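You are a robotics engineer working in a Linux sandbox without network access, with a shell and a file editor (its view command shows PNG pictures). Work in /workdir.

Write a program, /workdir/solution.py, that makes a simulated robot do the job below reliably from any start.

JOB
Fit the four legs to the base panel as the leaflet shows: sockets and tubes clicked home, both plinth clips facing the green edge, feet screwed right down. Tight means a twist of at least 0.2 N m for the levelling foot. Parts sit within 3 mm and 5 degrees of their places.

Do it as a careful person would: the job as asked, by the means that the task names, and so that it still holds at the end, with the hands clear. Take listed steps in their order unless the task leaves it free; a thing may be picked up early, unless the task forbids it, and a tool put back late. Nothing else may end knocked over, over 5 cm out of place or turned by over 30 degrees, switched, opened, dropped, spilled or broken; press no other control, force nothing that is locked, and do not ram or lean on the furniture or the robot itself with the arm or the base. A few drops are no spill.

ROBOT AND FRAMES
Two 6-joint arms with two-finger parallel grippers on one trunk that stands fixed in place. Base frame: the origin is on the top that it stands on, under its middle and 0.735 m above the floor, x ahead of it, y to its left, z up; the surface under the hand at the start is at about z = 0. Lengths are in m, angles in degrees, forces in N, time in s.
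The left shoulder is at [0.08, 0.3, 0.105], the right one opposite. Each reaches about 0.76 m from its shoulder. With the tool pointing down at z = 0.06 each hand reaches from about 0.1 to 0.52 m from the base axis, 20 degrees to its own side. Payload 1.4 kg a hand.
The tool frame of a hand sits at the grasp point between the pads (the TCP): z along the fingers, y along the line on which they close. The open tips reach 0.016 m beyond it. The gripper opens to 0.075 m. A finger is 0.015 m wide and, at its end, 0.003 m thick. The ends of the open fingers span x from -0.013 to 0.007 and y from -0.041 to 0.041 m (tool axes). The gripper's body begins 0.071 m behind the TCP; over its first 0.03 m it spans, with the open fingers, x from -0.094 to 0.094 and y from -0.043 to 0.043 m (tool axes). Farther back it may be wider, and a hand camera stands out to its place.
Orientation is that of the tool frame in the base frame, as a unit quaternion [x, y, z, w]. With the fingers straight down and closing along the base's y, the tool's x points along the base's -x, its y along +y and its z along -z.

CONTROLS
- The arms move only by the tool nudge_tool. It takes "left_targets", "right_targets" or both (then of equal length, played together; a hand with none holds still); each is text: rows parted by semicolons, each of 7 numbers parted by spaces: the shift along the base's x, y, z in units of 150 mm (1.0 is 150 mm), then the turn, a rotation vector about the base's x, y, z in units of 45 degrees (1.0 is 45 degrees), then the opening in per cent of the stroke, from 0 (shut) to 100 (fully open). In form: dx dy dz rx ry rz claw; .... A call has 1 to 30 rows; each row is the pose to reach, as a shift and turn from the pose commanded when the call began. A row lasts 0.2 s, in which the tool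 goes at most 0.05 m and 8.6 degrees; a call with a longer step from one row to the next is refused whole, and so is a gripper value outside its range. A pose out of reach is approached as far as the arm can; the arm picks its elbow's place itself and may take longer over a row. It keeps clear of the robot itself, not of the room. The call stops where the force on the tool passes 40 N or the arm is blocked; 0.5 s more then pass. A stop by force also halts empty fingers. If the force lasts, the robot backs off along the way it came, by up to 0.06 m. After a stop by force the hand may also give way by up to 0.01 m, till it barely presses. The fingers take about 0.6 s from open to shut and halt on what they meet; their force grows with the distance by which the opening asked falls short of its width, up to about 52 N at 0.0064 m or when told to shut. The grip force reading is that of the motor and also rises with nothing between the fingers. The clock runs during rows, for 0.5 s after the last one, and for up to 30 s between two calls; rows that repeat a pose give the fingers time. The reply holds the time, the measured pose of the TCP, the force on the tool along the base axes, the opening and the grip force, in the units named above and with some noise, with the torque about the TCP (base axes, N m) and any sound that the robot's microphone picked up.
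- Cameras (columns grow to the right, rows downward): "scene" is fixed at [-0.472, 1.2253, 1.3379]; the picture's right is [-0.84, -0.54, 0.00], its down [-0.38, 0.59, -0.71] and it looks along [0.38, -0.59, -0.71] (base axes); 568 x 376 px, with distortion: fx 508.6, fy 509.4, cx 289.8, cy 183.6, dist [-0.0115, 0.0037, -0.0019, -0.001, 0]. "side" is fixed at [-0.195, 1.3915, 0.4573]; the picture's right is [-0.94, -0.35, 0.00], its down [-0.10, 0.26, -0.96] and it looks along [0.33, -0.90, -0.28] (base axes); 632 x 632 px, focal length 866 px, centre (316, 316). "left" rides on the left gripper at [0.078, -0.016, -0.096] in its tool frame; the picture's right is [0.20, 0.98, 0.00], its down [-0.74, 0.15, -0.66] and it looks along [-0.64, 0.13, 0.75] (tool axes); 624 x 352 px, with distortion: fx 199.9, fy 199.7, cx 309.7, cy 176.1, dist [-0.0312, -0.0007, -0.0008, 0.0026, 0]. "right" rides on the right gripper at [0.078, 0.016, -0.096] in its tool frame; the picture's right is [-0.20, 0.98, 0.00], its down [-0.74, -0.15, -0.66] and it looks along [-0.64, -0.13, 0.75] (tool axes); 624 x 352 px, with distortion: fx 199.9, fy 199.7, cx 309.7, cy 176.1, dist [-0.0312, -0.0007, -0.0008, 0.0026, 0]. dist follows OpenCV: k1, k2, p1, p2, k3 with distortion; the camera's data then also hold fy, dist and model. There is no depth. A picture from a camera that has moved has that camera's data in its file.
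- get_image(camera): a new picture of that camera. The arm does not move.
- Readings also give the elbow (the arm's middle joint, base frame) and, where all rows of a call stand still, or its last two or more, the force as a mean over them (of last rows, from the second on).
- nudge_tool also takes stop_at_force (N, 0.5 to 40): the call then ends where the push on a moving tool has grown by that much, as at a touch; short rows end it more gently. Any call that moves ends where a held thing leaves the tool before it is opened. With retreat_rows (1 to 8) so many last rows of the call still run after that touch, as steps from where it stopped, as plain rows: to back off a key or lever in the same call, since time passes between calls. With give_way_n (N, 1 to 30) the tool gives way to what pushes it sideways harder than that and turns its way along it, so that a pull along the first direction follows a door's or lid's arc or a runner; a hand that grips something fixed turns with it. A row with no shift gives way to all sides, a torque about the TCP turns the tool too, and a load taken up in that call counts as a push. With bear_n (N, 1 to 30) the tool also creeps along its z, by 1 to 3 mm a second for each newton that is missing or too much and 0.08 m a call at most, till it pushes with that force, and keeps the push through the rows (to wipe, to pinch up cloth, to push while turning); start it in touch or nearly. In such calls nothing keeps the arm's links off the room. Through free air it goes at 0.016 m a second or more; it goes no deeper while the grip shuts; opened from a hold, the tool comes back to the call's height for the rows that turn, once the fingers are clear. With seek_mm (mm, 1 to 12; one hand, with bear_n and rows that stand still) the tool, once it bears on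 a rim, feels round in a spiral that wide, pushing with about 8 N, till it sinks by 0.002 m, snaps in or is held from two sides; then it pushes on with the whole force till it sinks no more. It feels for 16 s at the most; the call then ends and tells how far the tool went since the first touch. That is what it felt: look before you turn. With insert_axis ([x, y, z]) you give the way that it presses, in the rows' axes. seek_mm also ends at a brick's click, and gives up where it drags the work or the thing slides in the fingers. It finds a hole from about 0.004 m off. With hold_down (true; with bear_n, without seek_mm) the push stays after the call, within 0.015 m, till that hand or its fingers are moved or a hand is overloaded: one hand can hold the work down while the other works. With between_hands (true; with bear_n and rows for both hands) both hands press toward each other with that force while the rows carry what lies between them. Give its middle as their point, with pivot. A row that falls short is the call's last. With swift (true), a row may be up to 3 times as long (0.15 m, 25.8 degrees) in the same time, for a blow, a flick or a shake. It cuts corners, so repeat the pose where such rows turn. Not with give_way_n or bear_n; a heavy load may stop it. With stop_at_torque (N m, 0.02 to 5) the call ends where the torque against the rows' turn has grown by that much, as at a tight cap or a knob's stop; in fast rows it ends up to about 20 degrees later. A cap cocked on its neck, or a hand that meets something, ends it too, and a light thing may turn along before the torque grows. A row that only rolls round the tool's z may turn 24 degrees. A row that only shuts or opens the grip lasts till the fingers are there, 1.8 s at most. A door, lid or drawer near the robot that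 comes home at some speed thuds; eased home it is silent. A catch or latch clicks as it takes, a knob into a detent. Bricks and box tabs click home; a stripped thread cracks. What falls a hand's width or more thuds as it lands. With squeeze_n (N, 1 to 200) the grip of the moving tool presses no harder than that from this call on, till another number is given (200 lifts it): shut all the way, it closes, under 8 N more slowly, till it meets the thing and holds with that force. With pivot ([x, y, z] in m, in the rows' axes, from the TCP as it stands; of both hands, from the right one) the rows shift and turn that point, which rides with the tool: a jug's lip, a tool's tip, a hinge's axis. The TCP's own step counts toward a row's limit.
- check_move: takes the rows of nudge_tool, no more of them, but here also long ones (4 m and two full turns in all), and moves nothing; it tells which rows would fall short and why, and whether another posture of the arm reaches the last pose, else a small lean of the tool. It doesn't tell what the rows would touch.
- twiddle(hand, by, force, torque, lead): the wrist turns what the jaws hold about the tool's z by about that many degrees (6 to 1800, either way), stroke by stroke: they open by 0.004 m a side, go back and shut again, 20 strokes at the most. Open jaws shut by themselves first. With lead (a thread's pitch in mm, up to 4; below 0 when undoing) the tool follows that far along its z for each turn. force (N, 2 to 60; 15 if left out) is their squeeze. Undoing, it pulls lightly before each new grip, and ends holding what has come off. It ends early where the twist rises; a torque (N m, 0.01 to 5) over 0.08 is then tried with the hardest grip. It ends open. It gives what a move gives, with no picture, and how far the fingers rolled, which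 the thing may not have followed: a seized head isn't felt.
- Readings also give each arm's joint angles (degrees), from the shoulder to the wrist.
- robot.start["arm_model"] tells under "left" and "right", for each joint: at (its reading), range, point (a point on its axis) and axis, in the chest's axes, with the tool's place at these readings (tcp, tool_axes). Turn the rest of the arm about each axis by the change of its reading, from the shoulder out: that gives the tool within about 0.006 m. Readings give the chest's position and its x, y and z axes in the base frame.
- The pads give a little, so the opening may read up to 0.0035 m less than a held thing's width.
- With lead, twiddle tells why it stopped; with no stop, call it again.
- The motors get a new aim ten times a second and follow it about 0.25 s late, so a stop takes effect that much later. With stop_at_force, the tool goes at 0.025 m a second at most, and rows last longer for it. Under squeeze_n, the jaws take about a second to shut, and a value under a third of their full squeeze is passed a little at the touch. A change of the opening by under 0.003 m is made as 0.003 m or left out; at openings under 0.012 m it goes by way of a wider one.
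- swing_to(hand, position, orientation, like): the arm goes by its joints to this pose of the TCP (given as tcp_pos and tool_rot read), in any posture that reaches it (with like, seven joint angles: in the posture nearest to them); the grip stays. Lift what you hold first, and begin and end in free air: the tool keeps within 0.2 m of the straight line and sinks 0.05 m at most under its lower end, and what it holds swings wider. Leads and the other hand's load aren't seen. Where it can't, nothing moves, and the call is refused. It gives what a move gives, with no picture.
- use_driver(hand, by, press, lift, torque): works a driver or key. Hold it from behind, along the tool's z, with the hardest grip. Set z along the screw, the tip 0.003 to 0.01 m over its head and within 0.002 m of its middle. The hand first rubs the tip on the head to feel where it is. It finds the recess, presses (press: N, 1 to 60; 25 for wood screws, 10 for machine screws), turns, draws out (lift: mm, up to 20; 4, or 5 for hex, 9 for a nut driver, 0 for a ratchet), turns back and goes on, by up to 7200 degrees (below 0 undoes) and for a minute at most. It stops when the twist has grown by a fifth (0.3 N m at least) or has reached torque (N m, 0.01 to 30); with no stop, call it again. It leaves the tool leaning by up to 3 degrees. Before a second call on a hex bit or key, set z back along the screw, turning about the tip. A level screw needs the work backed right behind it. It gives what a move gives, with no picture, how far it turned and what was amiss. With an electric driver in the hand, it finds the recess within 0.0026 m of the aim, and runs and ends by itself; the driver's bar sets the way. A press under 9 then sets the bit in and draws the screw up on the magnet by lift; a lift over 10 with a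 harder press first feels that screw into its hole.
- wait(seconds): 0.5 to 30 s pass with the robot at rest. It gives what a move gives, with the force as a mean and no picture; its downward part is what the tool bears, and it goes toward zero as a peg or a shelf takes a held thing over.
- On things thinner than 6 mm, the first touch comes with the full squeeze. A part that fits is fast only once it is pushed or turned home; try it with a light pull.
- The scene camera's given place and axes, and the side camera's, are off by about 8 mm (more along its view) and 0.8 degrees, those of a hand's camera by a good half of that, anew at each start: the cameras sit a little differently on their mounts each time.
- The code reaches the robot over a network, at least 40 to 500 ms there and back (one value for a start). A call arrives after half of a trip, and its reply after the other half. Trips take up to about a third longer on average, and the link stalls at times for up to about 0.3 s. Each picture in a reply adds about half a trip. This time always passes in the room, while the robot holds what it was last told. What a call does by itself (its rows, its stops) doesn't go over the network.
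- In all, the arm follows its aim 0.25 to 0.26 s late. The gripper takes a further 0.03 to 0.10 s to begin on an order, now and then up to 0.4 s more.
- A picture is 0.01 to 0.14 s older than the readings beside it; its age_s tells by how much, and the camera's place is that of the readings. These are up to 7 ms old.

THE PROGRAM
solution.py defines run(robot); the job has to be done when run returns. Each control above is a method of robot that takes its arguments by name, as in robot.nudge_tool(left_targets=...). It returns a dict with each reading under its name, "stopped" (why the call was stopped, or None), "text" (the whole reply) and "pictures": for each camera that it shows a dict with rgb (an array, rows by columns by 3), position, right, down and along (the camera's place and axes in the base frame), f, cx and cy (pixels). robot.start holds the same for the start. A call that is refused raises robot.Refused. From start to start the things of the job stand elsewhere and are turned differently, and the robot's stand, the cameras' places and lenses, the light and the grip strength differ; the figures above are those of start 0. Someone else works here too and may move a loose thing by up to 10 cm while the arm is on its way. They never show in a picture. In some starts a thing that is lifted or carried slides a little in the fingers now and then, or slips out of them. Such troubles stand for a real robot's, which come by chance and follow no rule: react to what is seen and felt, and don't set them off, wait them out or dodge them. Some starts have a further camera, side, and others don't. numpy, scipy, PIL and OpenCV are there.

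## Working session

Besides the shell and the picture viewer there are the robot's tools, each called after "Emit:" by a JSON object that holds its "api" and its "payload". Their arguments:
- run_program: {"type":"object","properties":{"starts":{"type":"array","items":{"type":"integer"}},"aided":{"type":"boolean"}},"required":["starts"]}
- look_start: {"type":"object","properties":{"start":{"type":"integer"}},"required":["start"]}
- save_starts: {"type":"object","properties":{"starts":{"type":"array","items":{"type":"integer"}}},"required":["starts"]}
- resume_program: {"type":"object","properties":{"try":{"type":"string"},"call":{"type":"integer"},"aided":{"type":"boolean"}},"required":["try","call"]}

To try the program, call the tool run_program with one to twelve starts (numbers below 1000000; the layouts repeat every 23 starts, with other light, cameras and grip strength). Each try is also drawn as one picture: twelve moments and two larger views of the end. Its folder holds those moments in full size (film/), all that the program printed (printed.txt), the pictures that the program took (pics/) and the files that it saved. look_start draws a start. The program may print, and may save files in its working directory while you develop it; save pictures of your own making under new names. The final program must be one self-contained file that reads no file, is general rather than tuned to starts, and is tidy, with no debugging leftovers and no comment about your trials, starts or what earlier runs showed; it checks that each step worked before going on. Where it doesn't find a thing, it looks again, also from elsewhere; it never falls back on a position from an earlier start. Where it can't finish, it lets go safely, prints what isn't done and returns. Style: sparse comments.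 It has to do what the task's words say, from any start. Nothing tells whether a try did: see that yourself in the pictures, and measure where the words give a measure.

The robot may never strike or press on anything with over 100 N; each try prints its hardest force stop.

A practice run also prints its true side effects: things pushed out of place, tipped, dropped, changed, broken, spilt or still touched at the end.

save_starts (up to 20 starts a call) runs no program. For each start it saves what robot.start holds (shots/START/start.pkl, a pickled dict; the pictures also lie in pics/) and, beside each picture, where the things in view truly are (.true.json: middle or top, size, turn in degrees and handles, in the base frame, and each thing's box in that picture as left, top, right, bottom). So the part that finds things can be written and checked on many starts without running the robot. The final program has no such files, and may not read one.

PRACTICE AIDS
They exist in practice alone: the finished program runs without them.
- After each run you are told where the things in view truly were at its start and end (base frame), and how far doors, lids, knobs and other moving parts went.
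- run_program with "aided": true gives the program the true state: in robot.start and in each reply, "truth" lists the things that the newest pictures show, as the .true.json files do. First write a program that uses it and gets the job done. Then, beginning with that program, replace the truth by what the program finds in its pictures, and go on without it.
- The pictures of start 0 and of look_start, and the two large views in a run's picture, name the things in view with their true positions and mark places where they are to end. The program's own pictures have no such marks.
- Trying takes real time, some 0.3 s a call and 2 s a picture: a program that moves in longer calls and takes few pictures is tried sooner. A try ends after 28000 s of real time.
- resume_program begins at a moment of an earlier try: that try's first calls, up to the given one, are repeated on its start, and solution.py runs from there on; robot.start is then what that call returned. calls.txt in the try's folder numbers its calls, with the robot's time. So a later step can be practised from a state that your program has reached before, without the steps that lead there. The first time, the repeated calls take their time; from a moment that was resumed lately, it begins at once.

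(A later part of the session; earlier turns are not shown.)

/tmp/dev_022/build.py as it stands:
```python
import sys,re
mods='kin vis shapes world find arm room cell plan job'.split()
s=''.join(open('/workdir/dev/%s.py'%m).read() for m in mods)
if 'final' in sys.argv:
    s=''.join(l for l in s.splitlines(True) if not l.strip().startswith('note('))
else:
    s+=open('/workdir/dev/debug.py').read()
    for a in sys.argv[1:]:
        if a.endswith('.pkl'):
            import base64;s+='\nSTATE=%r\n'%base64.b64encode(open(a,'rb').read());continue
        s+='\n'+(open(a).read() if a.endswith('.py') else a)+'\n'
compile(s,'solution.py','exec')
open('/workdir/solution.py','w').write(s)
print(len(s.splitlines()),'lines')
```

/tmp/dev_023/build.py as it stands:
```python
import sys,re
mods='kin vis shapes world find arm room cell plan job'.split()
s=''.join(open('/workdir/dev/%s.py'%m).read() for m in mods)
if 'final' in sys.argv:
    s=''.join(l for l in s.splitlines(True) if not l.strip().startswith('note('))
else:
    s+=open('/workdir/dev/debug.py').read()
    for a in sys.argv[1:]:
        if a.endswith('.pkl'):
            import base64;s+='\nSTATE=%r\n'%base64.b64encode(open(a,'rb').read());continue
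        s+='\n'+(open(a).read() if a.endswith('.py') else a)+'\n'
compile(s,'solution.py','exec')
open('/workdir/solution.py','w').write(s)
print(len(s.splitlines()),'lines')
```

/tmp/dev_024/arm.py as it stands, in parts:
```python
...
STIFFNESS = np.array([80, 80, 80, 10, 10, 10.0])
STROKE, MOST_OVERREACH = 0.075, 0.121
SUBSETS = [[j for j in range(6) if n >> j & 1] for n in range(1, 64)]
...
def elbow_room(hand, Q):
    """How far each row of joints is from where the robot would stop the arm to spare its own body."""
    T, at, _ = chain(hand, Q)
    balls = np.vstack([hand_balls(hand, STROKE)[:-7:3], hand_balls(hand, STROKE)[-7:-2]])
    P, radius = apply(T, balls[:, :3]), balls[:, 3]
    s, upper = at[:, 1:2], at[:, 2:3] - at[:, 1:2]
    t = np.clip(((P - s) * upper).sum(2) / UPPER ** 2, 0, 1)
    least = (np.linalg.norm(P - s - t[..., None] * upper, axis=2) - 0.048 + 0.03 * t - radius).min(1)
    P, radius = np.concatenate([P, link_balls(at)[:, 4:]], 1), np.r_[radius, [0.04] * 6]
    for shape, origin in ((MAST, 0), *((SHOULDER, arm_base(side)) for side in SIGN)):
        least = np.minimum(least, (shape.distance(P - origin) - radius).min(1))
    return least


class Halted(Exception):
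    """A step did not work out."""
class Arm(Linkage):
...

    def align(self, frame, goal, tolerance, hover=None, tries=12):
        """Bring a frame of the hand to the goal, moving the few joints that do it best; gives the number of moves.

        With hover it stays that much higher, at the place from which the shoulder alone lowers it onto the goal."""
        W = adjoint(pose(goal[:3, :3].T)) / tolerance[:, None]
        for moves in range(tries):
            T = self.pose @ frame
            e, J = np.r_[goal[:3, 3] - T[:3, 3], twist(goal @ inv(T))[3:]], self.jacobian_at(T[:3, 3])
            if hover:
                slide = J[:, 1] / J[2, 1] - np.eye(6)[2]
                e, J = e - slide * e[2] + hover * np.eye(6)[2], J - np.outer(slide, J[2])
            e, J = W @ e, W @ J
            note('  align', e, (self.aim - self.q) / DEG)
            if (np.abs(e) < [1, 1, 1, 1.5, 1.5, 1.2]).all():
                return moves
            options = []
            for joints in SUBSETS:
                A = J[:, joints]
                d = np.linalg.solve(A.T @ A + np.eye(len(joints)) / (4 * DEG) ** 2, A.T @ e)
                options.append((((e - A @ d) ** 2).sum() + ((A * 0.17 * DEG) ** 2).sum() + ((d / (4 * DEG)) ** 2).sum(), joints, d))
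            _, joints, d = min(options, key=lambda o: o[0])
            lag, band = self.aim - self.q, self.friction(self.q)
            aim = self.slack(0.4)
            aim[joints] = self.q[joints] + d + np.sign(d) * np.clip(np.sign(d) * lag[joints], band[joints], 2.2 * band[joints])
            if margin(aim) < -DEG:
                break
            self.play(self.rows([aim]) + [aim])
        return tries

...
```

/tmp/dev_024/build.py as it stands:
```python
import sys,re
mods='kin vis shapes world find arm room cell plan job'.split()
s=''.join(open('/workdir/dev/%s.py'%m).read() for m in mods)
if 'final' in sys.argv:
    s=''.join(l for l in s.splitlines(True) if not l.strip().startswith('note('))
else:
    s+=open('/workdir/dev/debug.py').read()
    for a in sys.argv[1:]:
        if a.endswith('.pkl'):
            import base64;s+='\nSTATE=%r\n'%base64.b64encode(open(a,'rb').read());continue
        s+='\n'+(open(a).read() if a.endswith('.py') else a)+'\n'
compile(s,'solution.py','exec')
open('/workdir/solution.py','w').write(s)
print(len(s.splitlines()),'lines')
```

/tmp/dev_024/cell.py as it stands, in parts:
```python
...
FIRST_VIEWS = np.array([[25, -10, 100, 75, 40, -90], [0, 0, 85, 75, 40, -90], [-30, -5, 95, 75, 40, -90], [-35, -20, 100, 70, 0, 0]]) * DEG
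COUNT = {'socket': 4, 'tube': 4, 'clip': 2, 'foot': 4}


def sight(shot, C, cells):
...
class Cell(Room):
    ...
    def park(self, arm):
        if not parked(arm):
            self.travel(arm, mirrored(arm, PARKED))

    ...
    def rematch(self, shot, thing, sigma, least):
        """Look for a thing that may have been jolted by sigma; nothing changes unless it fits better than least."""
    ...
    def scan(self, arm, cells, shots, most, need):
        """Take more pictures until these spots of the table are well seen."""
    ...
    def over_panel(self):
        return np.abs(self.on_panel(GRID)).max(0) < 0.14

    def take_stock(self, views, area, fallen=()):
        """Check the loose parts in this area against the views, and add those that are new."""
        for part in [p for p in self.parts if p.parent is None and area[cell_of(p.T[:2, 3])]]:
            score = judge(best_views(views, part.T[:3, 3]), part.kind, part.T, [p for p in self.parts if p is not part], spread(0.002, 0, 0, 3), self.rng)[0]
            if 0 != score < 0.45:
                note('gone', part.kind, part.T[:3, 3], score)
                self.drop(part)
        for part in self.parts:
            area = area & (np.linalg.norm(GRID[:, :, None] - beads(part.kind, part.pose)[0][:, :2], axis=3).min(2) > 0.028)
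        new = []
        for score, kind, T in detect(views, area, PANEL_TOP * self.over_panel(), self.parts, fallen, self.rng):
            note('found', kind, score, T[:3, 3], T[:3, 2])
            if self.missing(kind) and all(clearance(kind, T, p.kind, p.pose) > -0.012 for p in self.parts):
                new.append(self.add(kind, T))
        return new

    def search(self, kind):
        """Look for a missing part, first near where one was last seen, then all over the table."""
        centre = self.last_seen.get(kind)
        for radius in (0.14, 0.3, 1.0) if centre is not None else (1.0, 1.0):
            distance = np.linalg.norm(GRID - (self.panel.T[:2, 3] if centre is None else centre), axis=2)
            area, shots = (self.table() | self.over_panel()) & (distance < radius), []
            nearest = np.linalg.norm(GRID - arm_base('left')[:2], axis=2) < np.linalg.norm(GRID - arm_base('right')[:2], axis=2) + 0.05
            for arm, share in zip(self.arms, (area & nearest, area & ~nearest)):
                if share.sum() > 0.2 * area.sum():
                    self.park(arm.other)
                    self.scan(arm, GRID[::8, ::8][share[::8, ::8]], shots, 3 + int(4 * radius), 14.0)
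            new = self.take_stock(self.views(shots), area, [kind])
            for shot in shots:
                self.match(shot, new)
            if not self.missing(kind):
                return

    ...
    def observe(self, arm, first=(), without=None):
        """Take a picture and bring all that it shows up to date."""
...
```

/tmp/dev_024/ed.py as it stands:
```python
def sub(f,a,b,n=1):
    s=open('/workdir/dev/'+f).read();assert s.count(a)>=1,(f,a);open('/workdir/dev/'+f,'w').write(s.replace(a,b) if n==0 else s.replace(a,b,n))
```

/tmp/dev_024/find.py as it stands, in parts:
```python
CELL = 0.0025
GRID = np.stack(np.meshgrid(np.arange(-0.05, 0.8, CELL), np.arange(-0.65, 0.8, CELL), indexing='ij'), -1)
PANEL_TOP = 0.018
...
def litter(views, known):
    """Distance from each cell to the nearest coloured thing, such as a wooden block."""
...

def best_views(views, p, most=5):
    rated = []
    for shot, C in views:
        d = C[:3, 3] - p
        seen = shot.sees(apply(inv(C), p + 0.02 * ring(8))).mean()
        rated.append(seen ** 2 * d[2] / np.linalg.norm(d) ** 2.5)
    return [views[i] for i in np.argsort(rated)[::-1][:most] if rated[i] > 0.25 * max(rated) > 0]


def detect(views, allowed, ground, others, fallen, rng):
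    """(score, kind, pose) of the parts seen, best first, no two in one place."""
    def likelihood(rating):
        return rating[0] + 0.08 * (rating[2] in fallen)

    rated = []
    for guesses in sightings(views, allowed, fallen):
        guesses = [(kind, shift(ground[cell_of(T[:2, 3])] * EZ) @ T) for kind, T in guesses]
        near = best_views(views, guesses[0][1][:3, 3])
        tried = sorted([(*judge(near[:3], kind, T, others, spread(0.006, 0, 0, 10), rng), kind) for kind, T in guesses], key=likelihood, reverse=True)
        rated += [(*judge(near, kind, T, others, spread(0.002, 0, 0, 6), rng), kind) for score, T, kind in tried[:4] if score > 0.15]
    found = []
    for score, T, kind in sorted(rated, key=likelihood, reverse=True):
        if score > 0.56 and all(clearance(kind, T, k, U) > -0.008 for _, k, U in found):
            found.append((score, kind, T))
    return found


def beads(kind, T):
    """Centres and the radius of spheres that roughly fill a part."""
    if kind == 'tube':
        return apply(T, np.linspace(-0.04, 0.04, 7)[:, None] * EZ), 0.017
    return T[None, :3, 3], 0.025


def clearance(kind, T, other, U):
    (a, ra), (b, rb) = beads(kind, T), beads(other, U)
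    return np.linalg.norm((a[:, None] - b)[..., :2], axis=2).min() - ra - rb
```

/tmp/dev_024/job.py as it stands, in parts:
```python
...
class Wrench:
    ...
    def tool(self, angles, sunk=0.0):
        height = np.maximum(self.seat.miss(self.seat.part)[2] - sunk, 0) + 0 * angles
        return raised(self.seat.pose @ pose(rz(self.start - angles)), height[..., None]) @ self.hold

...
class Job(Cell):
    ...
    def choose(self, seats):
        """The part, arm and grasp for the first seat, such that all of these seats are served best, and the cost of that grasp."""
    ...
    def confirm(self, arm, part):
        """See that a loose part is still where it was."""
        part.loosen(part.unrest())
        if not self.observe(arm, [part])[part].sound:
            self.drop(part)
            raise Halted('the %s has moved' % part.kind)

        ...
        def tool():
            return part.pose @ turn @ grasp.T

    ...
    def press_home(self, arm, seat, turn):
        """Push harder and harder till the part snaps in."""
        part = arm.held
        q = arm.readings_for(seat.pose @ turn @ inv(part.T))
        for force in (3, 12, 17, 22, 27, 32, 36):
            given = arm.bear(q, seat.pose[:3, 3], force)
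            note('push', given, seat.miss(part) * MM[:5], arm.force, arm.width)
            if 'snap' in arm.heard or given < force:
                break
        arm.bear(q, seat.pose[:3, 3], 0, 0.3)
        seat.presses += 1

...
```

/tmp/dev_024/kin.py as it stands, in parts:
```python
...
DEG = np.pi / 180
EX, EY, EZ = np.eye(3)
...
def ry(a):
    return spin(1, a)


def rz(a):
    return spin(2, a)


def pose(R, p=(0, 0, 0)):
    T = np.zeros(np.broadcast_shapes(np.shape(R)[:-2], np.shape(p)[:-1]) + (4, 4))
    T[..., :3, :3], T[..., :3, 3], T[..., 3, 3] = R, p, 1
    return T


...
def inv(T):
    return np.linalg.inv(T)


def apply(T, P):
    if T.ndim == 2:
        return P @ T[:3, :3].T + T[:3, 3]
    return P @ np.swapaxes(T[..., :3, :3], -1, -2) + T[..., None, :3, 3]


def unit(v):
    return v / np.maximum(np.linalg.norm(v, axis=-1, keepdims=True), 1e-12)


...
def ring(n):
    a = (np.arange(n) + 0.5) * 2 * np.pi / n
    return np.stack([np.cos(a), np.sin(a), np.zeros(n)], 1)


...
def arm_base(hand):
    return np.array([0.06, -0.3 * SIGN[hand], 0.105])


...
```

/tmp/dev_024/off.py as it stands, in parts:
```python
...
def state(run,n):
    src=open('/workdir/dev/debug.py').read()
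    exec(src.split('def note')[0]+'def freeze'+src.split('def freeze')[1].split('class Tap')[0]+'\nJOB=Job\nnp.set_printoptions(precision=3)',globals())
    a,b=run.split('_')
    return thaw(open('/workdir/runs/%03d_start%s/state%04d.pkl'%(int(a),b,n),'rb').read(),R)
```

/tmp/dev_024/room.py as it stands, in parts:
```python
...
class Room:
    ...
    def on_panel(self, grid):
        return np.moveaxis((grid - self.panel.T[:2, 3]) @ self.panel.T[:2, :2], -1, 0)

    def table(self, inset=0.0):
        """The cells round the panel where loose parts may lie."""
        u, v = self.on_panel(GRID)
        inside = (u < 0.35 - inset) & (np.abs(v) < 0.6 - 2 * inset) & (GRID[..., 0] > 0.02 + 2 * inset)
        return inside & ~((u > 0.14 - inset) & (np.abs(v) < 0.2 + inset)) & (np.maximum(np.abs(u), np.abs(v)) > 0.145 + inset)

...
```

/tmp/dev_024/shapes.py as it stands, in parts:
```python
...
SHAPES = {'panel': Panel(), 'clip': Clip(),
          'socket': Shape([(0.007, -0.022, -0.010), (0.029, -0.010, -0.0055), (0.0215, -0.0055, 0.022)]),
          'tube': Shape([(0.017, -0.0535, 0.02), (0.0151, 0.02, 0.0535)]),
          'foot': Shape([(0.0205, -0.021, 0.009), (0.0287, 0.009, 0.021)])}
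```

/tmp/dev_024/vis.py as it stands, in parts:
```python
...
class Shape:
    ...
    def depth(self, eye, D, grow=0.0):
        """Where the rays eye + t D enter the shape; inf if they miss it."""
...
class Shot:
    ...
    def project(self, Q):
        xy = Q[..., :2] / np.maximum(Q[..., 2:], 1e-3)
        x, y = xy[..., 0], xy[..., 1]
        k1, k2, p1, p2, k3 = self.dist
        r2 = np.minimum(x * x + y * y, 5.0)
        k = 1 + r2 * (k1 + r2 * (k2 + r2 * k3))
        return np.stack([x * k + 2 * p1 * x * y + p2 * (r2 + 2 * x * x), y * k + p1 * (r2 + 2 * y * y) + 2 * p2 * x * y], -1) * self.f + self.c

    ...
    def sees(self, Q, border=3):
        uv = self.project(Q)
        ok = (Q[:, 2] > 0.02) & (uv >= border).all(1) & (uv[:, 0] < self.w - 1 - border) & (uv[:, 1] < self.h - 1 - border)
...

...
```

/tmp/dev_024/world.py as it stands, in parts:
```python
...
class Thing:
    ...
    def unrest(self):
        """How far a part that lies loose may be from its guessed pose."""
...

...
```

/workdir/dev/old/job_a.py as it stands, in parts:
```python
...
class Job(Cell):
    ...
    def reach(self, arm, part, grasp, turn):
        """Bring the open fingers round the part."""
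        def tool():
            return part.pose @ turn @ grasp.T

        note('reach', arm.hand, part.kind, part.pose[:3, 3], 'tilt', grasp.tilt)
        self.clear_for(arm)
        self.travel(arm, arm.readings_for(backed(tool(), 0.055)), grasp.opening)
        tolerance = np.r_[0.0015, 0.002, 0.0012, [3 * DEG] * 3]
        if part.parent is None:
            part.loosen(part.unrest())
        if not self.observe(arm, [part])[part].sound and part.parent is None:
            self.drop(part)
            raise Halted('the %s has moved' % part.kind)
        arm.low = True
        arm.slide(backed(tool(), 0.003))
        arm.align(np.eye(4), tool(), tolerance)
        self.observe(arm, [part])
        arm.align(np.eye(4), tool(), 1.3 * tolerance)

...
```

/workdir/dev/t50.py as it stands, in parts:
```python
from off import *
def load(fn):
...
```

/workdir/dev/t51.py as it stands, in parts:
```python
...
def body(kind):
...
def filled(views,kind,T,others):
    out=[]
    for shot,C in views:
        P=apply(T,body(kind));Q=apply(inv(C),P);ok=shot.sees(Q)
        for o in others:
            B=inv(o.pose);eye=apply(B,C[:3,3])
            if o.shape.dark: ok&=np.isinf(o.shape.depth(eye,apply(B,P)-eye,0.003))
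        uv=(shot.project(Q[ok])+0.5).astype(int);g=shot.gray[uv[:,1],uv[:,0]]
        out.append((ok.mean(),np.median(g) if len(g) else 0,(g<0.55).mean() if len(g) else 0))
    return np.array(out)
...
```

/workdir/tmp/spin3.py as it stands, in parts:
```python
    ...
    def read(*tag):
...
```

```bash
cd /workdir/dev; export OMP_NUM_THREADS=1 OPENBLAS_NUM_THREADS=1; sed -i 's/(g<0.55)/(g<0.6)/' t51.py; ls ../tmp/stock_23* | wc -l; timeout 570 python3 t51.py ../tmp/stock_23_1_*.pkl | sed 's/med \[[^]]*\]//' | cut -c1-130
```

```text
49
23_1_1182 ['foot'] foot 0.74 [0.46 0.08 0.04] near socket 0.004 free [0. 0.]  dark 0.00
23_1_1197 ['foot'] foot 0.78 [0.47 0.09 0.04] near socket 0.009 free [0.02]  dark 1.00
23_1_1249 ['foot'] foot 0.74 [0.46 0.08 0.04] near socket 0.004 free [0. 0. 0.]  dark 0.00
23_1_1249 ['foot'] foot 0.67 [0.62 0.43 0.03] OK  foot 0.005 free [0. 0.]  dark 0.00
23_1_1316 ['foot'] foot 0.93 [0.45 0.07 0.04] OK  foot 0.001 free [0.08 0.1 ]  dark 1.00
23_1_1344 ['foot'] foot 0.97 [0.26 0.08 0.04] near clip 0.016 free [0.   0.   0.04]  dark 1.00
23_1_1344 ['foot'] foot 0.93 [0.45 0.06 0.04] OK  foot 0.000 free [0.21 0.12 0.12]  dark 1.00
23_1_1344 ['foot'] socket 0.98 [0.45 0.25 0.04] near socket 0.012 free [0. 0.]  dark 0.00
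23_1_1344 ['foot'] foot 0.86 [0.28 0.25 0.04] near socket 0.012 free [0. 0. 0. 0.]  dark 0.00
23_1_1400 ['foot'] foot 0.95 [0.45 0.06 0.04] OK  foot 0.001 free [0.15 0.25 0.27]  dark 1.00
23_1_1487 ['foot'] foot 0.94 [0.44 0.06 0.04] OK  foot 0.002 free [0.25 0.29 0.06 0.21 0.08]  dark 1.00
23_1_1487 ['foot'] foot 0.73 [0.66 0.43 0.02] OK  foot 0.001 free [0.92 1.   1.  ]  dark 0.99
23_1_1502 ['foot'] foot 0.59 [0.66 0.43 0.02] OK  foot 0.003 free [1. 1. 1.]  dark 1.00
23_1_1517 ['foot'] foot 0.57 [0.49 0.14 0.04] near socket 0.018 free [0.75]  dark 1.00
23_1_1517 ['foot'] foot 0.57 [0.66 0.42 0.02] near foot 0.014 free [0. 0.]  dark 0.00
23_1_1567 ['foot'] foot 0.97 [0.45 0.06 0.04] OK  foot 0.001 free [0.25 0.15 0.08 0.21]  dark 1.00
23_1_1587 ['foot'] foot 0.65 [0.7  0.43 0.02] OK  foot 0.002 free [1. 1. 1.]  dark 1.00
23_1_1657 ['foot'] foot 0.97 [0.36 0.17 0.04] OK  foot 0.000 free [0.96 0.54]  dark 1.00
23_1_1657 ['foot'] foot 0.94 [0.45 0.06 0.04] OK  foot 0.000 free [0.27 0.19 0.25]  dark 1.00
23_1_1698 ['foot'] foot 0.96 [ 0.26 -0.17  0.03] OK  foot 0.002 free [1.   0.81]  dark 1.00
23_1_392 ['tube'] socket 0.78 [0.45 0.25 0.04] near socket 0.015 free [0.   0.   0.05]  dark 0.00
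23_1_392 ['tube'] socket 0.62 [0.49 0.35 0.02] near foot 0.006 free [0. 0. 0.]  dark 0.00
23_1_407 ['tube'] socket 0.62 [0.45 0.25 0.04] near socket 0.013 free [0. 0. 0.]  dark 0.00
23_1_407 ['tube'] socket 0.58 [0.49 0.18 0.04] JUNK tube 0.031 free [1.]  dark 0.96
23_1_461 ['tube'] socket 0.91 [ 0.57 -0.24  0.02] near foot 0.004 free [0. 0. 0.]  dark 0.00
23_1_461 ['tube'] socket 0.75 [0.49 0.35 0.02] near foot 0.005 free [0. 0.]  dark 0.00
23_1_662 ['tube'] socket 0.65 [0.45 0.25 0.04] near socket 0.016 free [0. 0. 0.]  dark 0.00
23_1_735 ['tube'] socket 0.70 [0.62 0.43 0.02] near foot 0.007 free [0. 0. 0. 0.]  dark 0.00
23_1_735 ['tube'] socket 0.64 [0.28 0.24 0.04] near socket 0.016 free [0.   0.04 0.02]  dark 0.00
23_1_78 ['socket'] socket 0.94 [ 0.14 -0.04  0.02] OK  socket 0.002 free [1.   0.95]  dark 1.00
23_1_78 ['socket'] tube 0.65 [0.22 0.09 0.02] JUNK socket 0.149 free [0.69]  dark 0.96
23_1_782 ['tube'] tube 0.97 [0.46 0.08 0.07] OK  tube 0.007 free [0. 0. 0.]  dark 0.00
23_1_782 ['tube'] socket 0.92 [ 0.4  -0.26  0.02] near foot 0.006 free [0. 0. 0. 0.]  dark 0.00
23_1_782 ['tube'] socket 0.85 [ 0.57 -0.24  0.02] near foot 0.003 free [0. 0. 0. 0.]  dark 0.00
23_1_782 ['tube'] tube 0.61 [0.48 0.31 0.05] JUNK foot 0.048 free [0.65]  dark 1.00
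23_1_782 ['tube'] socket 0.67 [0.63 0.42 0.02] near foot 0.020 free [0.   0.   0.11]  dark 1.00
23_1_797 ['tube'] socket 0.96 [0.46 0.25 0.04] near socket 0.012 free [0. 0.]  dark 0.00
23_1_797 ['tube'] socket 0.60 [0.46 0.19 0.04] JUNK socket 0.060 free [0.   0.05]  dark 0.00
23_1_812 ['tube'] socket 0.88 [0.46 0.26 0.04] near socket 0.014 free [0.   0.04 0.  ]  dark 0.00
23_1_812 ['tube'] tube 0.76 [0.47 0.07 0.07] near tube 0.015 free [0.]  dark 0.00
23_1_812 ['tube'] socket 0.81 [0.62 0.44 0.02] near foot 0.005 free [0. 0. 0.]  dark 0.00
23_1_812 ['tube'] socket 0.64 [0.49 0.05 0.04] JUNK socket 0.050 free [0.04]  dark 0.00
23_1_861 ['tube'] socket 0.77 [ 0.41 -0.25  0.02] near foot 0.002 free [0. 0. 0. 0.]  dark 0.00
23_1_956 ['clip'] socket 0.96 [0.27 0.25 0.04] near socket 0.013 free [0.]  dark 0.00
23_1_956 ['clip'] clip 0.79 [ 0.32 -0.12  0.01] OK  clip 0.006 free [0.]  dark 0.00
```

```bash
cd /workdir/dev; grep -n -B14 -A14 "TROUBLE" ../runs/024_start49/notes.txt | grep -v align | cut -c1-200 | head -n 60; grep -h " push " ../runs/02[24]_*/notes.txt | awk '{print $4}' | sort -n | uniq -c | sort -k1 -n -r | head -n 12
```

```text
379-699 #412 fits v093 p106/0.99/1.4 s23/1.00/0.4 t60/0.90/0.8 s31/0.97/0.6 t52/0.77/0.6 t46/0.85/0.5 s41/0.85/0.5 c134/0.82/1.0 t55/0.84/0.2
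380-699 #412 in hand 0.0328 [-1.2 0.1 -2.3 1.2 -0.7 -0.6] True
382-699 #412 hover [-0.0 1.7 32.6 0.6 -1.7]
383-703 #414 sunk [-0.1 -0.0 24.3 0.4 0.7] [0.68 1.0 0.35]
384-705 #415 tried [-0.8 1.3 19.5 0.5 -0.1] [0.01 0.41 0.99]
385-707 #416 push 3 [-0.5 2.1 4.0 0.2 -0.1] [-0.6 1.8 7.5] 0.0328
386-709 #417 push 12 [0.6 2.8 0.6 -0.3 -1.2] [0.5 3.5 16.7] 0.0328
387-711 #418 push 17 [0.9 3.3 -0.4 -0.5 -1.6] [1.0 3.8 22.6] 0.0328
388-713 #419 push 22 [1.2 3.1 -2.3 -0.8 -1.6] [3.0 5.6 25.9] 0.0328
389-715 #420 push 27 [2.1 3.2 -3.9 -1.2 -1.6] [2.5 5.4 31.2] 0.0328
390-717 #421 push 32 [2.7 2.5 -5.8 -1.7 -1.8] [4.3 5.0 34.8] 0.0328
391-718 #422 said ['stopped in row 4 (left hand): the arm was blocked (hand on something outside); the commanded pose is now the measured one']
392:718 #422 TROUBLE the left arm stopped in row 4 (left hand): the arm was blocked (hand on something outside); the commanded pose is now the measured one
393-726 #428 fits v094 p135/1.00/2.6 s50/1.00/1.1 t58/0.91/0.5 s33/0.97/0.4 t47/0.81/0.9 s41/1.00/0.4 t41/0.68/0.4 s39/0.97/0.4 c133/0.75/1.4 t66/0.94/1.4
394-726 #428 left True [-1.8 0.2 1.2 1.5 -0.2] 20.33
395-726 #428 truth [0.273 0.151 0.077] ([0.274, 0.151, 0.078], -164.0, 1)
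396-729 #430 reach left tube [0.273 0.151 0.077] tilt 15
397-730 #431 travel left [-34.6 -7.6 100.0 73.2 8.4 32.3] 2
398-738 #435 fits v095 p191/1.00/2.9 s48/1.00/0.8 t47/0.64/3.4 s42/1.00/0.7 s28/1.00/0.9 s15/1.00/0.4! t62/0.95/2.0
401-744 #439 fits v096 p165/1.00/1.5 s66/1.00/0.5 t54/0.78/1.4 s49/0.94/0.9 s18/1.00/0.5 t87/0.91/2.2
403-747 #441 gripped 0.0296 [-2.2 0.5 -0.4 0.0 -0.9 0.1]
404-749 #442 push 3 [-0.18 -0.597 0.151 -0.084 -0.174] [0.4 -0.1 2.5] 0.0296
405-750 #443 push 12 [0.6 -1.0 -0.9 -0.2 -0.1] [0.6 -0.2 11.4] 0.0296
406-752 #444 push 17 [0.9 -1.1 -1.3 -0.3 0.1] [0.0 0.2 14.7] 0.0296
    214 3
    213 17
    213 12
    173 22
     86 27
     23 32
      7 18.15
      4 20.35
      3 24.98
      3 21.45
      3 18.7
      2 36
```

```bash
cd /workdir/dev; cat > t55.py <<'EOF'
import glob,re
for d in sorted(glob.glob('../runs/02[24]_*')):
    L=open(d+'/notes.txt').read().split('\n');seq=[]
    for l in L:
        t=l.replace('[',' ').replace(']',' ').split()
        if len(t)<3: continue
        if t[2]=='reach': kind,tilt=t[4],int(t[-1])
        elif t[2]=='push': seq.append('%s:%s'%(t[3][:2],t[6]))
        elif t[2]=='said' and 'snap' in l and seq is not None: seq.append('SNAP')
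        elif t[2]=='left' and seq:
            if 'SNAP' not in seq or abs(tilt)>50 and float(seq[-1].split(':')[1] if ':' in seq[-1] else 0)<-2.2: print(d[8:],t[1],kind,tilt,*seq)
            seq=[]
EOF
python3 t55.py
```

```text
022_start0 #318 tube -45 3:0.3 12:-3.8 17:-6.2 18:-7.2
022_start1 #267 tube -45 3:-1.1 12:-4.7 17:-6.4 18:-7.0
022_start1 #339 tube 60 3:2.9 12:0.0 17:-0.7 22:-2.8 SNAP 27:-7.6
022_start1 #377 tube 60 3:2.9 12:-0.5 17:-1.7 SNAP 22:-4.6
022_start1 #444 tube -55 3:1.5 12:-1.3 17:-2.0 22:-3.2 SNAP 27:-4.5
022_start10 #303 tube 70 3:2.0 12:-0.4 17:-2.1 22:-5.1 24:-8.5
022_start10 #430 tube -55 3:1.7 12:-0.778 17:-2.0 22:-2.6 27:-4.2 SNAP 32:-7.1
022_start11 #267 tube -45 3:0.3 12:-3.8 17:-6.0 20:-7.4
022_start11 #402 tube 60 3:1.7 12:0.228 17:-0.7 SNAP 22:-3.5
022_start12 #304 tube -55 3:1.5 12:-2.5 17:-4.3 22:-6.2 SNAP 24:-8.3
022_start12 #353 tube -55 3:2.0 12:-2.1 17:-4.1 22:-5.7 SNAP 27:-7.7
022_start12 #395 tube 70 3:2.4 12:-0.5 17:-3.0 22:-6.4 27:-8.9 28:-9.4
022_start12 #489 tube 60 3:1.6 12:-0.8 17:-3.0 22:-3.8 SNAP 27:-7.2
022_start15 #306 tube -55 3:0.416 12:-3.4 17:-5.1 18:-5.5
022_start15 #514 tube 60 3:3.0 12:0.67 17:-0.464 22:-2.3 27:-4.8 29:-5.2
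022_start18 #267 tube -55 3:1.2 12:-2.3 17:-4.1 SNAP 20:-7.2
022_start4 #294 tube -45 3:0.629 12:-2.6 17:-3.7 22:-5.0 24:-5.8
022_start5 #302 tube -45 3:-0.7 12:-4.3 17:-6.0 18:-6.6
022_start5 #365 tube 60 3:2.6 12:-0.9 17:-2.3 SNAP 22:-4.6
022_start5 #405 tube 60 3:2.0 12:-1.2 SNAP 17:-3.1
022_start5 #446 tube 70 3:1.8 12:-0.7 17:-2.4 SNAP 22:-4.2
022_start6 #267 tube 70 3:1.3
022_start6 #372 tube -55 3:0.9 12:-2.3 17:-4.3 SNAP 22:-6.6
022_start6 #419 tube 70 3:1.8 12:-0.3 17:-2.1 22:-6.6 27:-8.4 SNAP 29:-9.8
022_start6 #456 tube 60 3:2.3 12:0.709 17:-1.4 22:-2.4 SNAP 27:-5.4
022_start8 #282 tube -45 3:-0.536 12:-4.4 17:-6.6 19:-7.6
022_start8 #387 tube 70 3:1.4 12:-1.3 17:-3.1 22:-6.4 SNAP 27:-10.0
022_start8 #441 tube 60 3:1.4 12:-1.5 17:-3.2 22:-4.3 27:-6.5 SNAP 32:-8.5
022_start9 #275 tube 60 3:2.6 12:-1.2 SNAP 17:-3.4
022_start9 #420 tube 70 3:2.8 12:-2.3 17:-4.7 20:-9.1
024_start47 #340 tube 60 3:2.8 12:0.3 17:-0.5 22:-2.0 SNAP 27:-7.9
024_start47 #376 tube 60 3:1.2 12:-1.0 SNAP 17:-3.1
024_start47 #419 tube -55 3:2.0 12:-0.6 17:-1.4 SNAP 22:-3.1
024_start48 #321 tube 70 3:2.1 12:-1.7 17:-3.4 SNAP 21:-5.8
024_start48 #410 tube 60 3:1.2 12:-1.2 17:-1.8 22:-4.2 27:-8.1 SNAP 32:-9.4
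024_start48 #456 tube 70 3:-0.1 12:-3.3 17:-4.8 20:-6.4
024_start49 #260 tube 70 3:2.2 12:-1.0 17:-2.8 18:-3.5
024_start49 #344 tube 70 3:1.9 12:-1.1 17:-2.8 22:-4.7 SNAP 24:-8.7
024_start49 #383 tube 70 3:2.5 12:0.9 17:-0.5 SNAP 22:-5.7
024_start49 #428 tube -70 3:4.0 12:0.6 17:-0.4 22:-2.3 27:-3.9 32:-5.8
024_start53 #335 tube -55 3:1.7 12:-2.0 17:-4.0 SNAP 20:-6.0
024_start53 #587 tube 60 3:1.6 12:-1.9 17:-3.9 18:-4.7
024_start53 #653 tube -55 3:0.7 12:-1.9 17:-3.2 22:-4.5 SNAP 27:-7.6
024_start59 #331 tube 70 3:1.3 12:-1.3 17:-2.6 22:-5.5 24:-8.0
024_start59 #421 tube 60 3:2.0 12:-0.4 17:-1.3 22:-2.4 SNAP 27:-5.3
024_start59 #461 tube 70 3:2.3 12:0.5 17:-0.3 SNAP 22:-3.1
024_start62 #276 tube -55 3:-0.597 12:-4.8 17:-6.9 18:-7.7
024_start62 #457 tube 70 3:2.2 12:0.2 17:-1.9 SNAP 22:-4.1
024_start63 #402 tube 60 3:1.9 12:-0.2 17:-1.4 SNAP 22:-2.9
024_start65 #314 tube 60 3:2.0 12:-0.6 17:-2.4 18:-3.0
024_start65 #565 tube 60 3:2.0 12:-1.8 17:-4.6 17:-4.6
024_start66 #261 tube 70 3:2.8 12:-3.7 17:-6.2 18:-6.7
024_start66 #435 tube 60 3:2.5 12:1.2 17:-0.2 SNAP 22:-2.8
024_start67 #263 tube 70 3:1.4 12:-2.3 17:-4.3 18:-4.8
024_start67 #322 tube 60 3:2.7 12:0.2 17:-1.4 SNAP 22:-3.1
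024_start67 #362 tube 60 3:1.2 12:-1.4 17:-2.6 SNAP 22:-5.1
024_start68 #312 tube -70 3:1.4 12:-2.2 17:-3.7 SNAP 20:-5.7
024_start68 #358 tube 70 3:2.5 12:-0.9 17:-2.0 21:-7.3
```

```bash
cd /workdir/dev; python3 - <<'EOF'
from ed import sub
sub('find.py',"np.arange(-0.65, 0.8, CELL)","np.arange(-0.65, 0.95, CELL)")
sub('find.py','''def best_views(''','''def shows_dark(views, kind, T, others):
    """Whether the views show a dark body at T that the other dark parts do not account for."""
    P = apply(T, np.vstack([0.7 * r * ring(8) + z * EZ for r, z0, z1 in SHAPES[kind].cylinders for z in np.arange(z0 + 0.003, z1, 0.008)]))
    tones = []
    for shot, C in views:
        Q = apply(inv(C), P)
        free = shot.sees(Q)
        for other in (o for o in others if o.shape.dark):
            eye = apply(inv(other.pose), C[:3, 3])
            free &= np.isinf(other.shape.depth(eye, apply(inv(other.pose), P) - eye, 0.003))
        tones.append(shot.gray[tuple((shot.project(Q[free]) + 0.5).astype(int).T[::-1])])
    return max(map(len, tones), default=0) > 0.2 * len(P) and np.mean(np.concatenate(tones) < 0.62) > 0.6


def best_views(''')
sub('find.py','''def detect(views, allowed, ground, others, fallen, rng):
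    """(score, kind, pose) of the parts seen, best first, no two in one place."""''','''def detect(views, allowed, ground, others, fallen, least, rng):
    """(score, kind, pose) of the parts seen with more than the least score, best first, no two in one place."""''')
sub('find.py','''        if score > 0.56 and all(clearance(kind, T, k, U) > -0.008 for _, k, U in found):
            found.append((score, kind, T))
''','''        if score > least and all(clearance(kind, T, k, U) > -0.008 for _, k, U in found):
            if kind == 'clip' or shows_dark(best_views(views, T[:3, 3]), kind, T, others):
                found.append((score, kind, T))
''')
sub('cell.py',"def take_stock(self, views, area, fallen=()):","def take_stock(self, views, area, fallen=(), least=FAINT):")
sub('cell.py',"self.parts, fallen, self.rng):","self.parts, fallen, least, self.rng):")
sub('cell.py',"COUNT = {'socket': 4, 'tube': 4, 'clip': 2, 'foot': 4}\n","COUNT = {'socket': 4, 'tube': 4, 'clip': 2, 'foot': 4}\nPLAIN, FAINT = 0.67, 0.56\n")
sub('cell.py','''        """Look for a missing part, first near where one was last seen, then all over the table."""
        centre = self.last_seen.get(kind)
        for radius in (0.14, 0.3, 1.0) if centre is not None else (1.0, 1.0):
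            distance = np.linalg.norm(GRID - (self.panel.T[:2, 3] if centre is None else centre), axis=2)
            area, shots = (self.table() | self.over_panel()) & (distance < radius), []
            nearest = np.linalg.norm(GRID - arm_base('left')[:2], axis=2) < np.linalg.norm(GRID - arm_base('right')[:2], axis=2) + 0.05
            for arm, share in zip(self.arms, (area & nearest, area & ~nearest)):
                if share.sum() > 0.2 * area.sum():
                    self.park(arm.other)
                    self.scan(arm, GRID[::8, ::8][share[::8, ::8]], shots, 3 + int(4 * radius), 14.0)
            new = self.take_stock(self.views(shots), area, [kind])
''','''        """Look for a missing part: near where one was last seen, then all over the table, then also beside it and for fainter signs."""
        table, (u, v) = self.table() | self.over_panel(), self.on_panel(GRID)
        beside = (u < 0.37) & (v > 0.2) & (v < 0.8) & (GRID[..., 0] > 0.02)
        stages = [(table, 7, PLAIN), (table | beside, 10, FAINT)]
        if kind in self.last_seen:
            distance = np.linalg.norm(GRID - self.last_seen[kind], axis=2)
            stages[:0] = [((table | beside) & (distance < radius), pictures, PLAIN) for radius, pictures in ((0.14, 3), (0.3, 4))]
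        nearest = np.linalg.norm(GRID - arm_base('left')[:2], axis=2) < np.linalg.norm(GRID - arm_base('right')[:2], axis=2) + 0.05
        for area, pictures, least in stages:
            shots = []
            for arm, share in zip(self.arms, (area & nearest, area & ~nearest)):
                if share.sum() > 0.2 * area.sum():
                    self.park(arm.other)
                    self.scan(arm, GRID[::8, ::8][share[::8, ::8]], shots, pictures, 14.0)
            new = self.take_stock(self.views(shots), area, [kind], least) if shots else []
''')
sub('job.py','''        self.observe(arm, [part])
        arm.align(np.eye(4), tool(), 1.3 * tolerance)
''','''        if not self.observe(arm, [part])[part].sound and part.parent is None:
            self.rematch(arm.shot, part, 1.5 * part.unrest(), 0.7)
        if arm.align(np.eye(4), tool(), 1.3 * tolerance) == MOST_MOVES and part.parent is None:
            raise Halted('the fingers do not get round the %s' % part.kind)
''')
sub('arm.py',"STROKE, MOST_OVERREACH = 0.075, 0.121","STROKE, MOST_OVERREACH, MOST_MOVES = 0.075, 0.121, 12")
sub('arm.py',"hover=None, tries=12)","hover=None, tries=MOST_MOVES)")
sub('arm.py','''        least = np.minimum(least, (shape.distance(P - origin) - radius).min(1))
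    return least
''','''        least = np.minimum(least, (shape.distance(P - origin) - radius).min(1))
    outward = ((at[:, 4] - at[:, 0]) * unit(at[:, 1] - at[:, 0])).sum(1)
    return np.minimum(least, outward - 0.02)
''')
sub('arm.py','"""How far each row of joints is from where the robot would stop the arm to spare its own body."""','"""How far each row of joints is from where the robot would stop the arm: at its own body, or with the wrist over the shoulder."""')
sub('job.py','''        for force in (3, 12, 17, 22, 27, 32, 36):
''','''        from_side = abs(arm.grasp.tilt) > 50 and not seat.presses
        for force in (3, 12, 17, 22, 27) + (32, 36) * (not from_side):
''')
EOF
cat > t56.py <<'EOF'
from t50 import *
for fn in sys.argv[1:]:
    job,views,area,fallen,tr=load(fn)
    area=np.pad(area,((0,0),(0,GRID.shape[1]-area.shape[1])))
    for part in job.parts:
        area = area & (np.linalg.norm(GRID[:, :, None] - beads(part.kind, part.pose)[0][:, :2], axis=3).min(2) > 0.028)
    for score,kind,T in detect(views, area, PANEL_TOP * job.over_panel(), job.parts, fallen, FAINT, job.rng):
        d=[(np.linalg.norm(c-T[:3,3]),k,t) for k,c,t in tr];d=min(d) if d else (1,'',0)
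        print(fn[13:-4],fallen,kind,'%.2f'%score,T[:3,3].round(3),'OK ' if d[0]<0.012 and d[1]==kind else 'near' if d[0]<0.03 else 'JUNK',d[1],'%.3f'%d[0])
EOF
export OMP_NUM_THREADS=1 OPENBLAS_NUM_THREADS=1; ls ../tmp/stock_23* | wc -l; timeout 570 python3 t56.py ../tmp/stock_24_53*.pkl ../tmp/stock_23_17_*.pkl
```

```text
66
24_53_383 ['tube'] tube 0.87 [0.23 0.39 0.02] OK  tube 0.005
23_17_100 ['socket'] socket 0.97 [ 0.36 -0.14  0.02] OK  socket 0.006
23_17_117 ['socket'] socket 0.98 [ 0.36 -0.14  0.02] OK  socket 0.007
23_17_1198 ['tube'] socket 0.85 [0.5  0.16 0.04] JUNK socket 0.049
23_17_1250 ['tube'] tube 0.60 [ 0.21 -0.03  0.02] OK  tube 0.009
23_17_1273 ['tube'] tube 0.59 [ 0.2  -0.03  0.02] OK  tube 0.004
23_17_1294 ['tube'] tube 0.59 [ 0.2  -0.03  0.02] OK  tube 0.004
23_17_1314 ['tube'] tube 0.62 [ 0.2  -0.03  0.02] OK  tube 0.002
23_17_1416 ['tube'] tube 0.58 [ 0.2  -0.03  0.02] OK  tube 0.004
23_17_1441 ['tube'] tube 0.62 [ 0.2  -0.03  0.02] OK  tube 0.003
23_17_1465 ['tube'] tube 0.83 [ 0.19 -0.02  0.02] OK  tube 0.002
23_17_1664 ['clip'] clip 0.80 [0.23 0.11 0.03] OK  clip 0.006
23_17_186 ['socket'] socket 0.98 [0.36 0.29 0.03] OK  socket 0.001
23_17_2003 ['foot'] foot 0.61 [0.   0.25 0.03] JUNK clip 0.287
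23_17_241 ['socket'] socket 0.98 [ 0.36 -0.14  0.03] OK  socket 0.004
23_17_566 ['tube'] tube 0.95 [ 0.21 -0.23  0.02] OK  tube 0.005
```

```bash
cd /workdir/dev; cat > pad.py <<'EOF'
_thaw = thaw


def thaw(blob, robot):
    job = _thaw(blob, robot)
    job.litter = np.pad(job.litter, ((0, 0), (0, GRID.shape[1] - job.litter.shape[1])), constant_values=1)
    return job
EOF
python3 build.py ../runs/024_start53/state0653.pkl pad.py; export OMP_NUM_THREADS=1 OPENBLAS_NUM_THREADS=1; python3 - <<'EOF'
from off import *
job=state('24_53',653)
job.litter = np.pad(job.litter, ((0, 0), (0, GRID.shape[1] - job.litter.shape[1])), constant_values=1)
t=[p for p in job.parts if p.kind=='tube' and p.parent is None][0]
for xy in ((0.516,0.77),(0.45,0.85),(0.6,0.7)):
  for yaw in range(0,360,45):
    t.T=pose(rz(yaw*DEG)@ry(np.pi/2),[*xy,0.017])
    p,a,g,c=job.choose([s for s in job.seats if s.kind=='tube' and not s.done])
    print(xy,yaw,a.hand,g.tilt,'%.0f'%c,end='; ')
  print()
EOF
```

```text
2203 lines
(0.516, 0.77) 0 left 15 1000; (0.516, 0.77) 45 left 15 1000; (0.516, 0.77) 90 left 15 1000; (0.516, 0.77) 135 left 15 1000; (0.516, 0.77) 180 left 15 1000; (0.516, 0.77) 225 left -45 31; (0.516, 0.77) 270 left -45 33; (0.516, 0.77) 315 left 15 1000; 
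(0.45, 0.85) 0 left 15 1000; (0.45, 0.85) 45 left 15 1000; (0.45, 0.85) 90 left 15 1000; (0.45, 0.85) 135 left 15 1000; (0.45, 0.85) 180 left 15 1000; (0.45, 0.85) 225 left 15 1000; (0.45, 0.85) 270 left -45 9; (0.45, 0.85) 315 left 15 1000; 
(0.6, 0.7) 0 left 15 1000; (0.6, 0.7) 45 left 15 1000; (0.6, 0.7) 90 left 15 1000; (0.6, 0.7) 135 left 15 1000; (0.6, 0.7) 180 left 15 1000; (0.6, 0.7) 225 left -45 33; (0.6, 0.7) 270 left 15 1000; (0.6, 0.7) 315 left 15 1000; 
```

Emit:
{"api": "resume_program", "payload": {"try": "024_start53", "call": 653, "aided": true}}

```text
start 53: the program ran to its end; ended at 1313 s after 173 calls; force stops 0; side effects: none; picture: runs/025_start53/film.png
truly, at the start (base frame, m): plinth clip middle [0.444, 0.449, 0.009], turned -167.0 degrees; plinth clip middle [0.533, -0.313, 0.009], turned 99.0 degrees; leg socket middle [0.24, 0.253, 0.028], turned -83.0 degrees; leg tube middle [0.213, 0.376, 0.054], turned -62.0 degrees; levelling foot middle [0.415, 0.251, 0.021], turned -91.0 degrees; leg socket middle [0.183, -0.137, 0.022], turned -102.0 degrees; leg tube middle [0.284, -0.341, 0.017], turned 143.0 degrees; levelling foot middle [0.512, -0.155, 0.021], turned -135.0 degrees; leg socket middle [0.331, 0.264, 0.028], turned -83.0 degrees; leg tube middle [0.331, 0.461, 0.017], turned 150.0 degrees; levelling foot middle [0.131, 0.391, 0.021], turned 49.0 degrees; leg socket middle [0.334, -0.145, 0.028], turned -84.0 degrees; leg tube middle [0.26, -0.244, 0.017], turned -15.0 degrees; levelling foot middle [0.422, -0.207, 0.021], turned -84.0 degrees; socket block middle [0.285, 0.258, 0.009], turned -83.0 degrees; socket block middle [0.289, -0.149, 0.009], turned -84.0 degrees
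truly, at the end (base frame, m): plinth clip middle [0.444, 0.449, 0.009], turned -167.0 degrees; plinth clip middle [0.533, -0.313, 0.009], turned 99.0 degrees; leg socket middle [0.454, 0.15, 0.028], turned -102.0 degrees; leg tube middle [0.454, 0.15, 0.077], turned -151.0 degrees; levelling foot middle [0.415, 0.251, 0.021], turned -91.0 degrees; leg socket middle [0.454, -0.02, 0.028], turned 153.0 degrees; leg tube middle [0.455, -0.02, 0.077], turned 152.0 degrees; levelling foot middle [0.512, -0.155, 0.021], turned -135.0 degrees; leg socket middle [0.274, 0.15, 0.028], turned -100.0 degrees; leg tube middle [0.516, 0.77, 0.017], turned 72.0 degrees; levelling foot middle [0.131, 0.391, 0.021], turned 49.0 degrees; leg socket middle [0.274, -0.02, 0.028], turned -59.0 degrees; leg tube middle [0.274, -0.02, 0.077], turned 49.0 degrees; levelling foot middle [0.422, -0.207, 0.021], turned -84.0 degrees; long green tile middle [0.14, 0.654, 0.009], turned 0.0 degrees; grid yoke middle [0.235, -0.475, 0.022], turned -90.0 degrees
Stopped: gave up on the front left tube
Not done: the front left tube, the front right clip, the front left clip, the front right foot, the front left foot, the back right foot, the back left foot
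```

```bash
cd /workdir/dev; grep -v -E "align|fits" ../runs/025_start53/notes.txt | cut -c1-160 | head -n 90
```

```text
957 #653 checkpoint 
957 #653 choose [[34.6]]
957 #653 reach left tube [0.387 0.21 0.017] tilt -45
962 #654 travel left [-28.6 -25.8 144.2 18.9 -21.3 -17.7] 3
969 #657 TROUBLE the tube has moved
972 #659 travel left [5.2 2.9 96.2 66.7 20.2 -60.8] 1
977 #663 travel left [12.5 -24.5 122.7 76.9 34.7 -98.8] 1
982 #667 travel left [12.5 -24.5 122.7 76.9 34.7 -98.8] 1
985 #670 travel left [26.2 -13.1 114.0 81.8 36.7 -107.6] 1
991 #674 travel left [-18.4 7.2 97.3 65.9 24.2 -65.5] 1
997 #678 travel left [30.6 2.2 88.9 81.9 12.6 -56.4] 1
1001 #681 travel left [16.4 19.8 76.2 72.2 16.9 -109.1] 1
1006 #685 travel left [26.9 2.4 93.9 79.2 29.8 -85.2] 1
1013 #689 travel left [82.1 -22.2 106.6 77.7 21.8 -75.3] 1
1017 #692 travel left [-23.8 -4.2 89.9 77.1 13.3 -80.1] 1
1022 #695 travel left [42.0 5.0 92.9 54.3 19.9 -108.9] 1
1027 #698 travel left [103.8 -8.0 105.2 75.8 28.0 -49.0] 1
1032 #702 travel left [26.5 22.4 77.5 71.6 39.8 -97.9] 1
1039 #706 travel left [-63.9 -12.6 103.6 83.6 7.2 -44.8] 1
1047 #710 travel left [95.0 -15.0 100.0 80.0 0.0 0.0] 1
1051 #711 travel right [-49.9 -7.1 102.1 80.7 -42.2 44.7] 1
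1056 #715 travel right [-24.0 16.9 81.5 81.3 -39.3 103.3] 1
1061 #719 travel right [-11.8 -14.5 113.6 83.4 -38.5 46.5] 1
1067 #723 travel right [-38.5 32.7 67.4 52.8 -33.1 88.7] 1
1072 #727 travel right [9.0 25.5 64.5 70.2 -6.8 96.8] 1
1078 #731 travel right [-10.9 -15.6 116.5 79.4 32.2 -82.5] 1
1086 #735 travel right [-95.0 -15.0 100.0 80.0 -0.0 -0.0] 1
1098 #736 travel left [72.1 -21.6 118.6 65.2 39.7 -87.7] 1
1104 #740 travel left [36.6 27.0 68.7 72.7 29.9 -90.2] 1
1109 #744 travel left [94.3 10.3 77.9 69.9 28.4 -75.4] 1
1113 #747 travel left [0.8 -4.6 111.5 73.0 41.4 -57.3] 1
1119 #750 travel left [64.2 31.7 64.5 67.2 21.6 -93.4] 1
1126 #754 travel left [110.8 -18.3 112.7 72.3 32.4 -62.1] 1
1130 #757 travel left [10.4 24.0 67.4 68.3 16.9 -105.4] 1
1138 #761 travel left [-22.1 -17.6 119.3 66.2 26.1 -76.0] 1
1143 #765 travel left [39.4 33.7 51.7 59.0 11.7 -87.8] 1
1150 #769 travel left [95.0 -15.0 100.0 80.0 0.0 0.0] 1
1154 #770 travel right [-24.4 22.3 68.6 83.6 -23.7 84.8] 1
1160 #774 travel right [6.1 -8.4 92.8 81.6 -14.5 100.9] 1
1165 #778 travel right [-58.1 -4.7 109.4 83.3 -26.1 32.8] 1
1170 #782 travel right [-16.0 31.6 58.2 83.4 -29.4 103.7] 1
1176 #786 travel right [59.4 -15.0 114.2 78.4 -15.4 50.4] 1
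1183 #790 travel right [-0.6 -15.6 120.4 67.5 39.5 -83.7] 1
1189 #794 travel right [11.5 28.1 69.2 73.2 37.5 -109.1] 1
1193 #797 found tube 0.9002 [0.522 0.769 0.017] [-0.95 0.311 0.0]
1193 #797 choose [[1048.0]]
1193 #797 TROUBLE no tube can be reached
1207 #799 choose [[1048.0]]
1207 #799 TROUBLE no tube can be reached
1214 #801 choose [[1048.0]]
1214 #801 TROUBLE no tube can be reached
1222 #803 choose [[1048.0]]
1222 #803 TROUBLE no tube can be reached
1229 #805 choose [[1048.0]]
1229 #805 TROUBLE no tube can be reached
1237 #807 choose [[1048.0]]
1237 #807 TROUBLE no tube can be reached
1244 #809 choose [[1048.0]]
1244 #809 TROUBLE no tube can be reached
1252 #811 choose [[1048.0]]
1252 #811 TROUBLE no tube can be reached
1260 #813 choose [[1048.0]]
1260 #813 TROUBLE no tube can be reached
1267 #815 choose [[1048.0]]
1267 #815 TROUBLE no tube can be reached
1275 #817 choose [[1048.0]]
1275 #817 TROUBLE no tube can be reached
1282 #819 choose [[1048.0]]
1282 #819 TROUBLE no tube can be reached
1290 #821 choose [[1048.0]]
1290 #821 TROUBLE no tube can be reached
1298 #823 choose [[1048.0]]
1298 #823 TROUBLE no tube can be reached
1306 #825 travel right [-95.0 -15.0 100.0 80.0 -0.0 -0.0] 1
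1313 #826 end 
```

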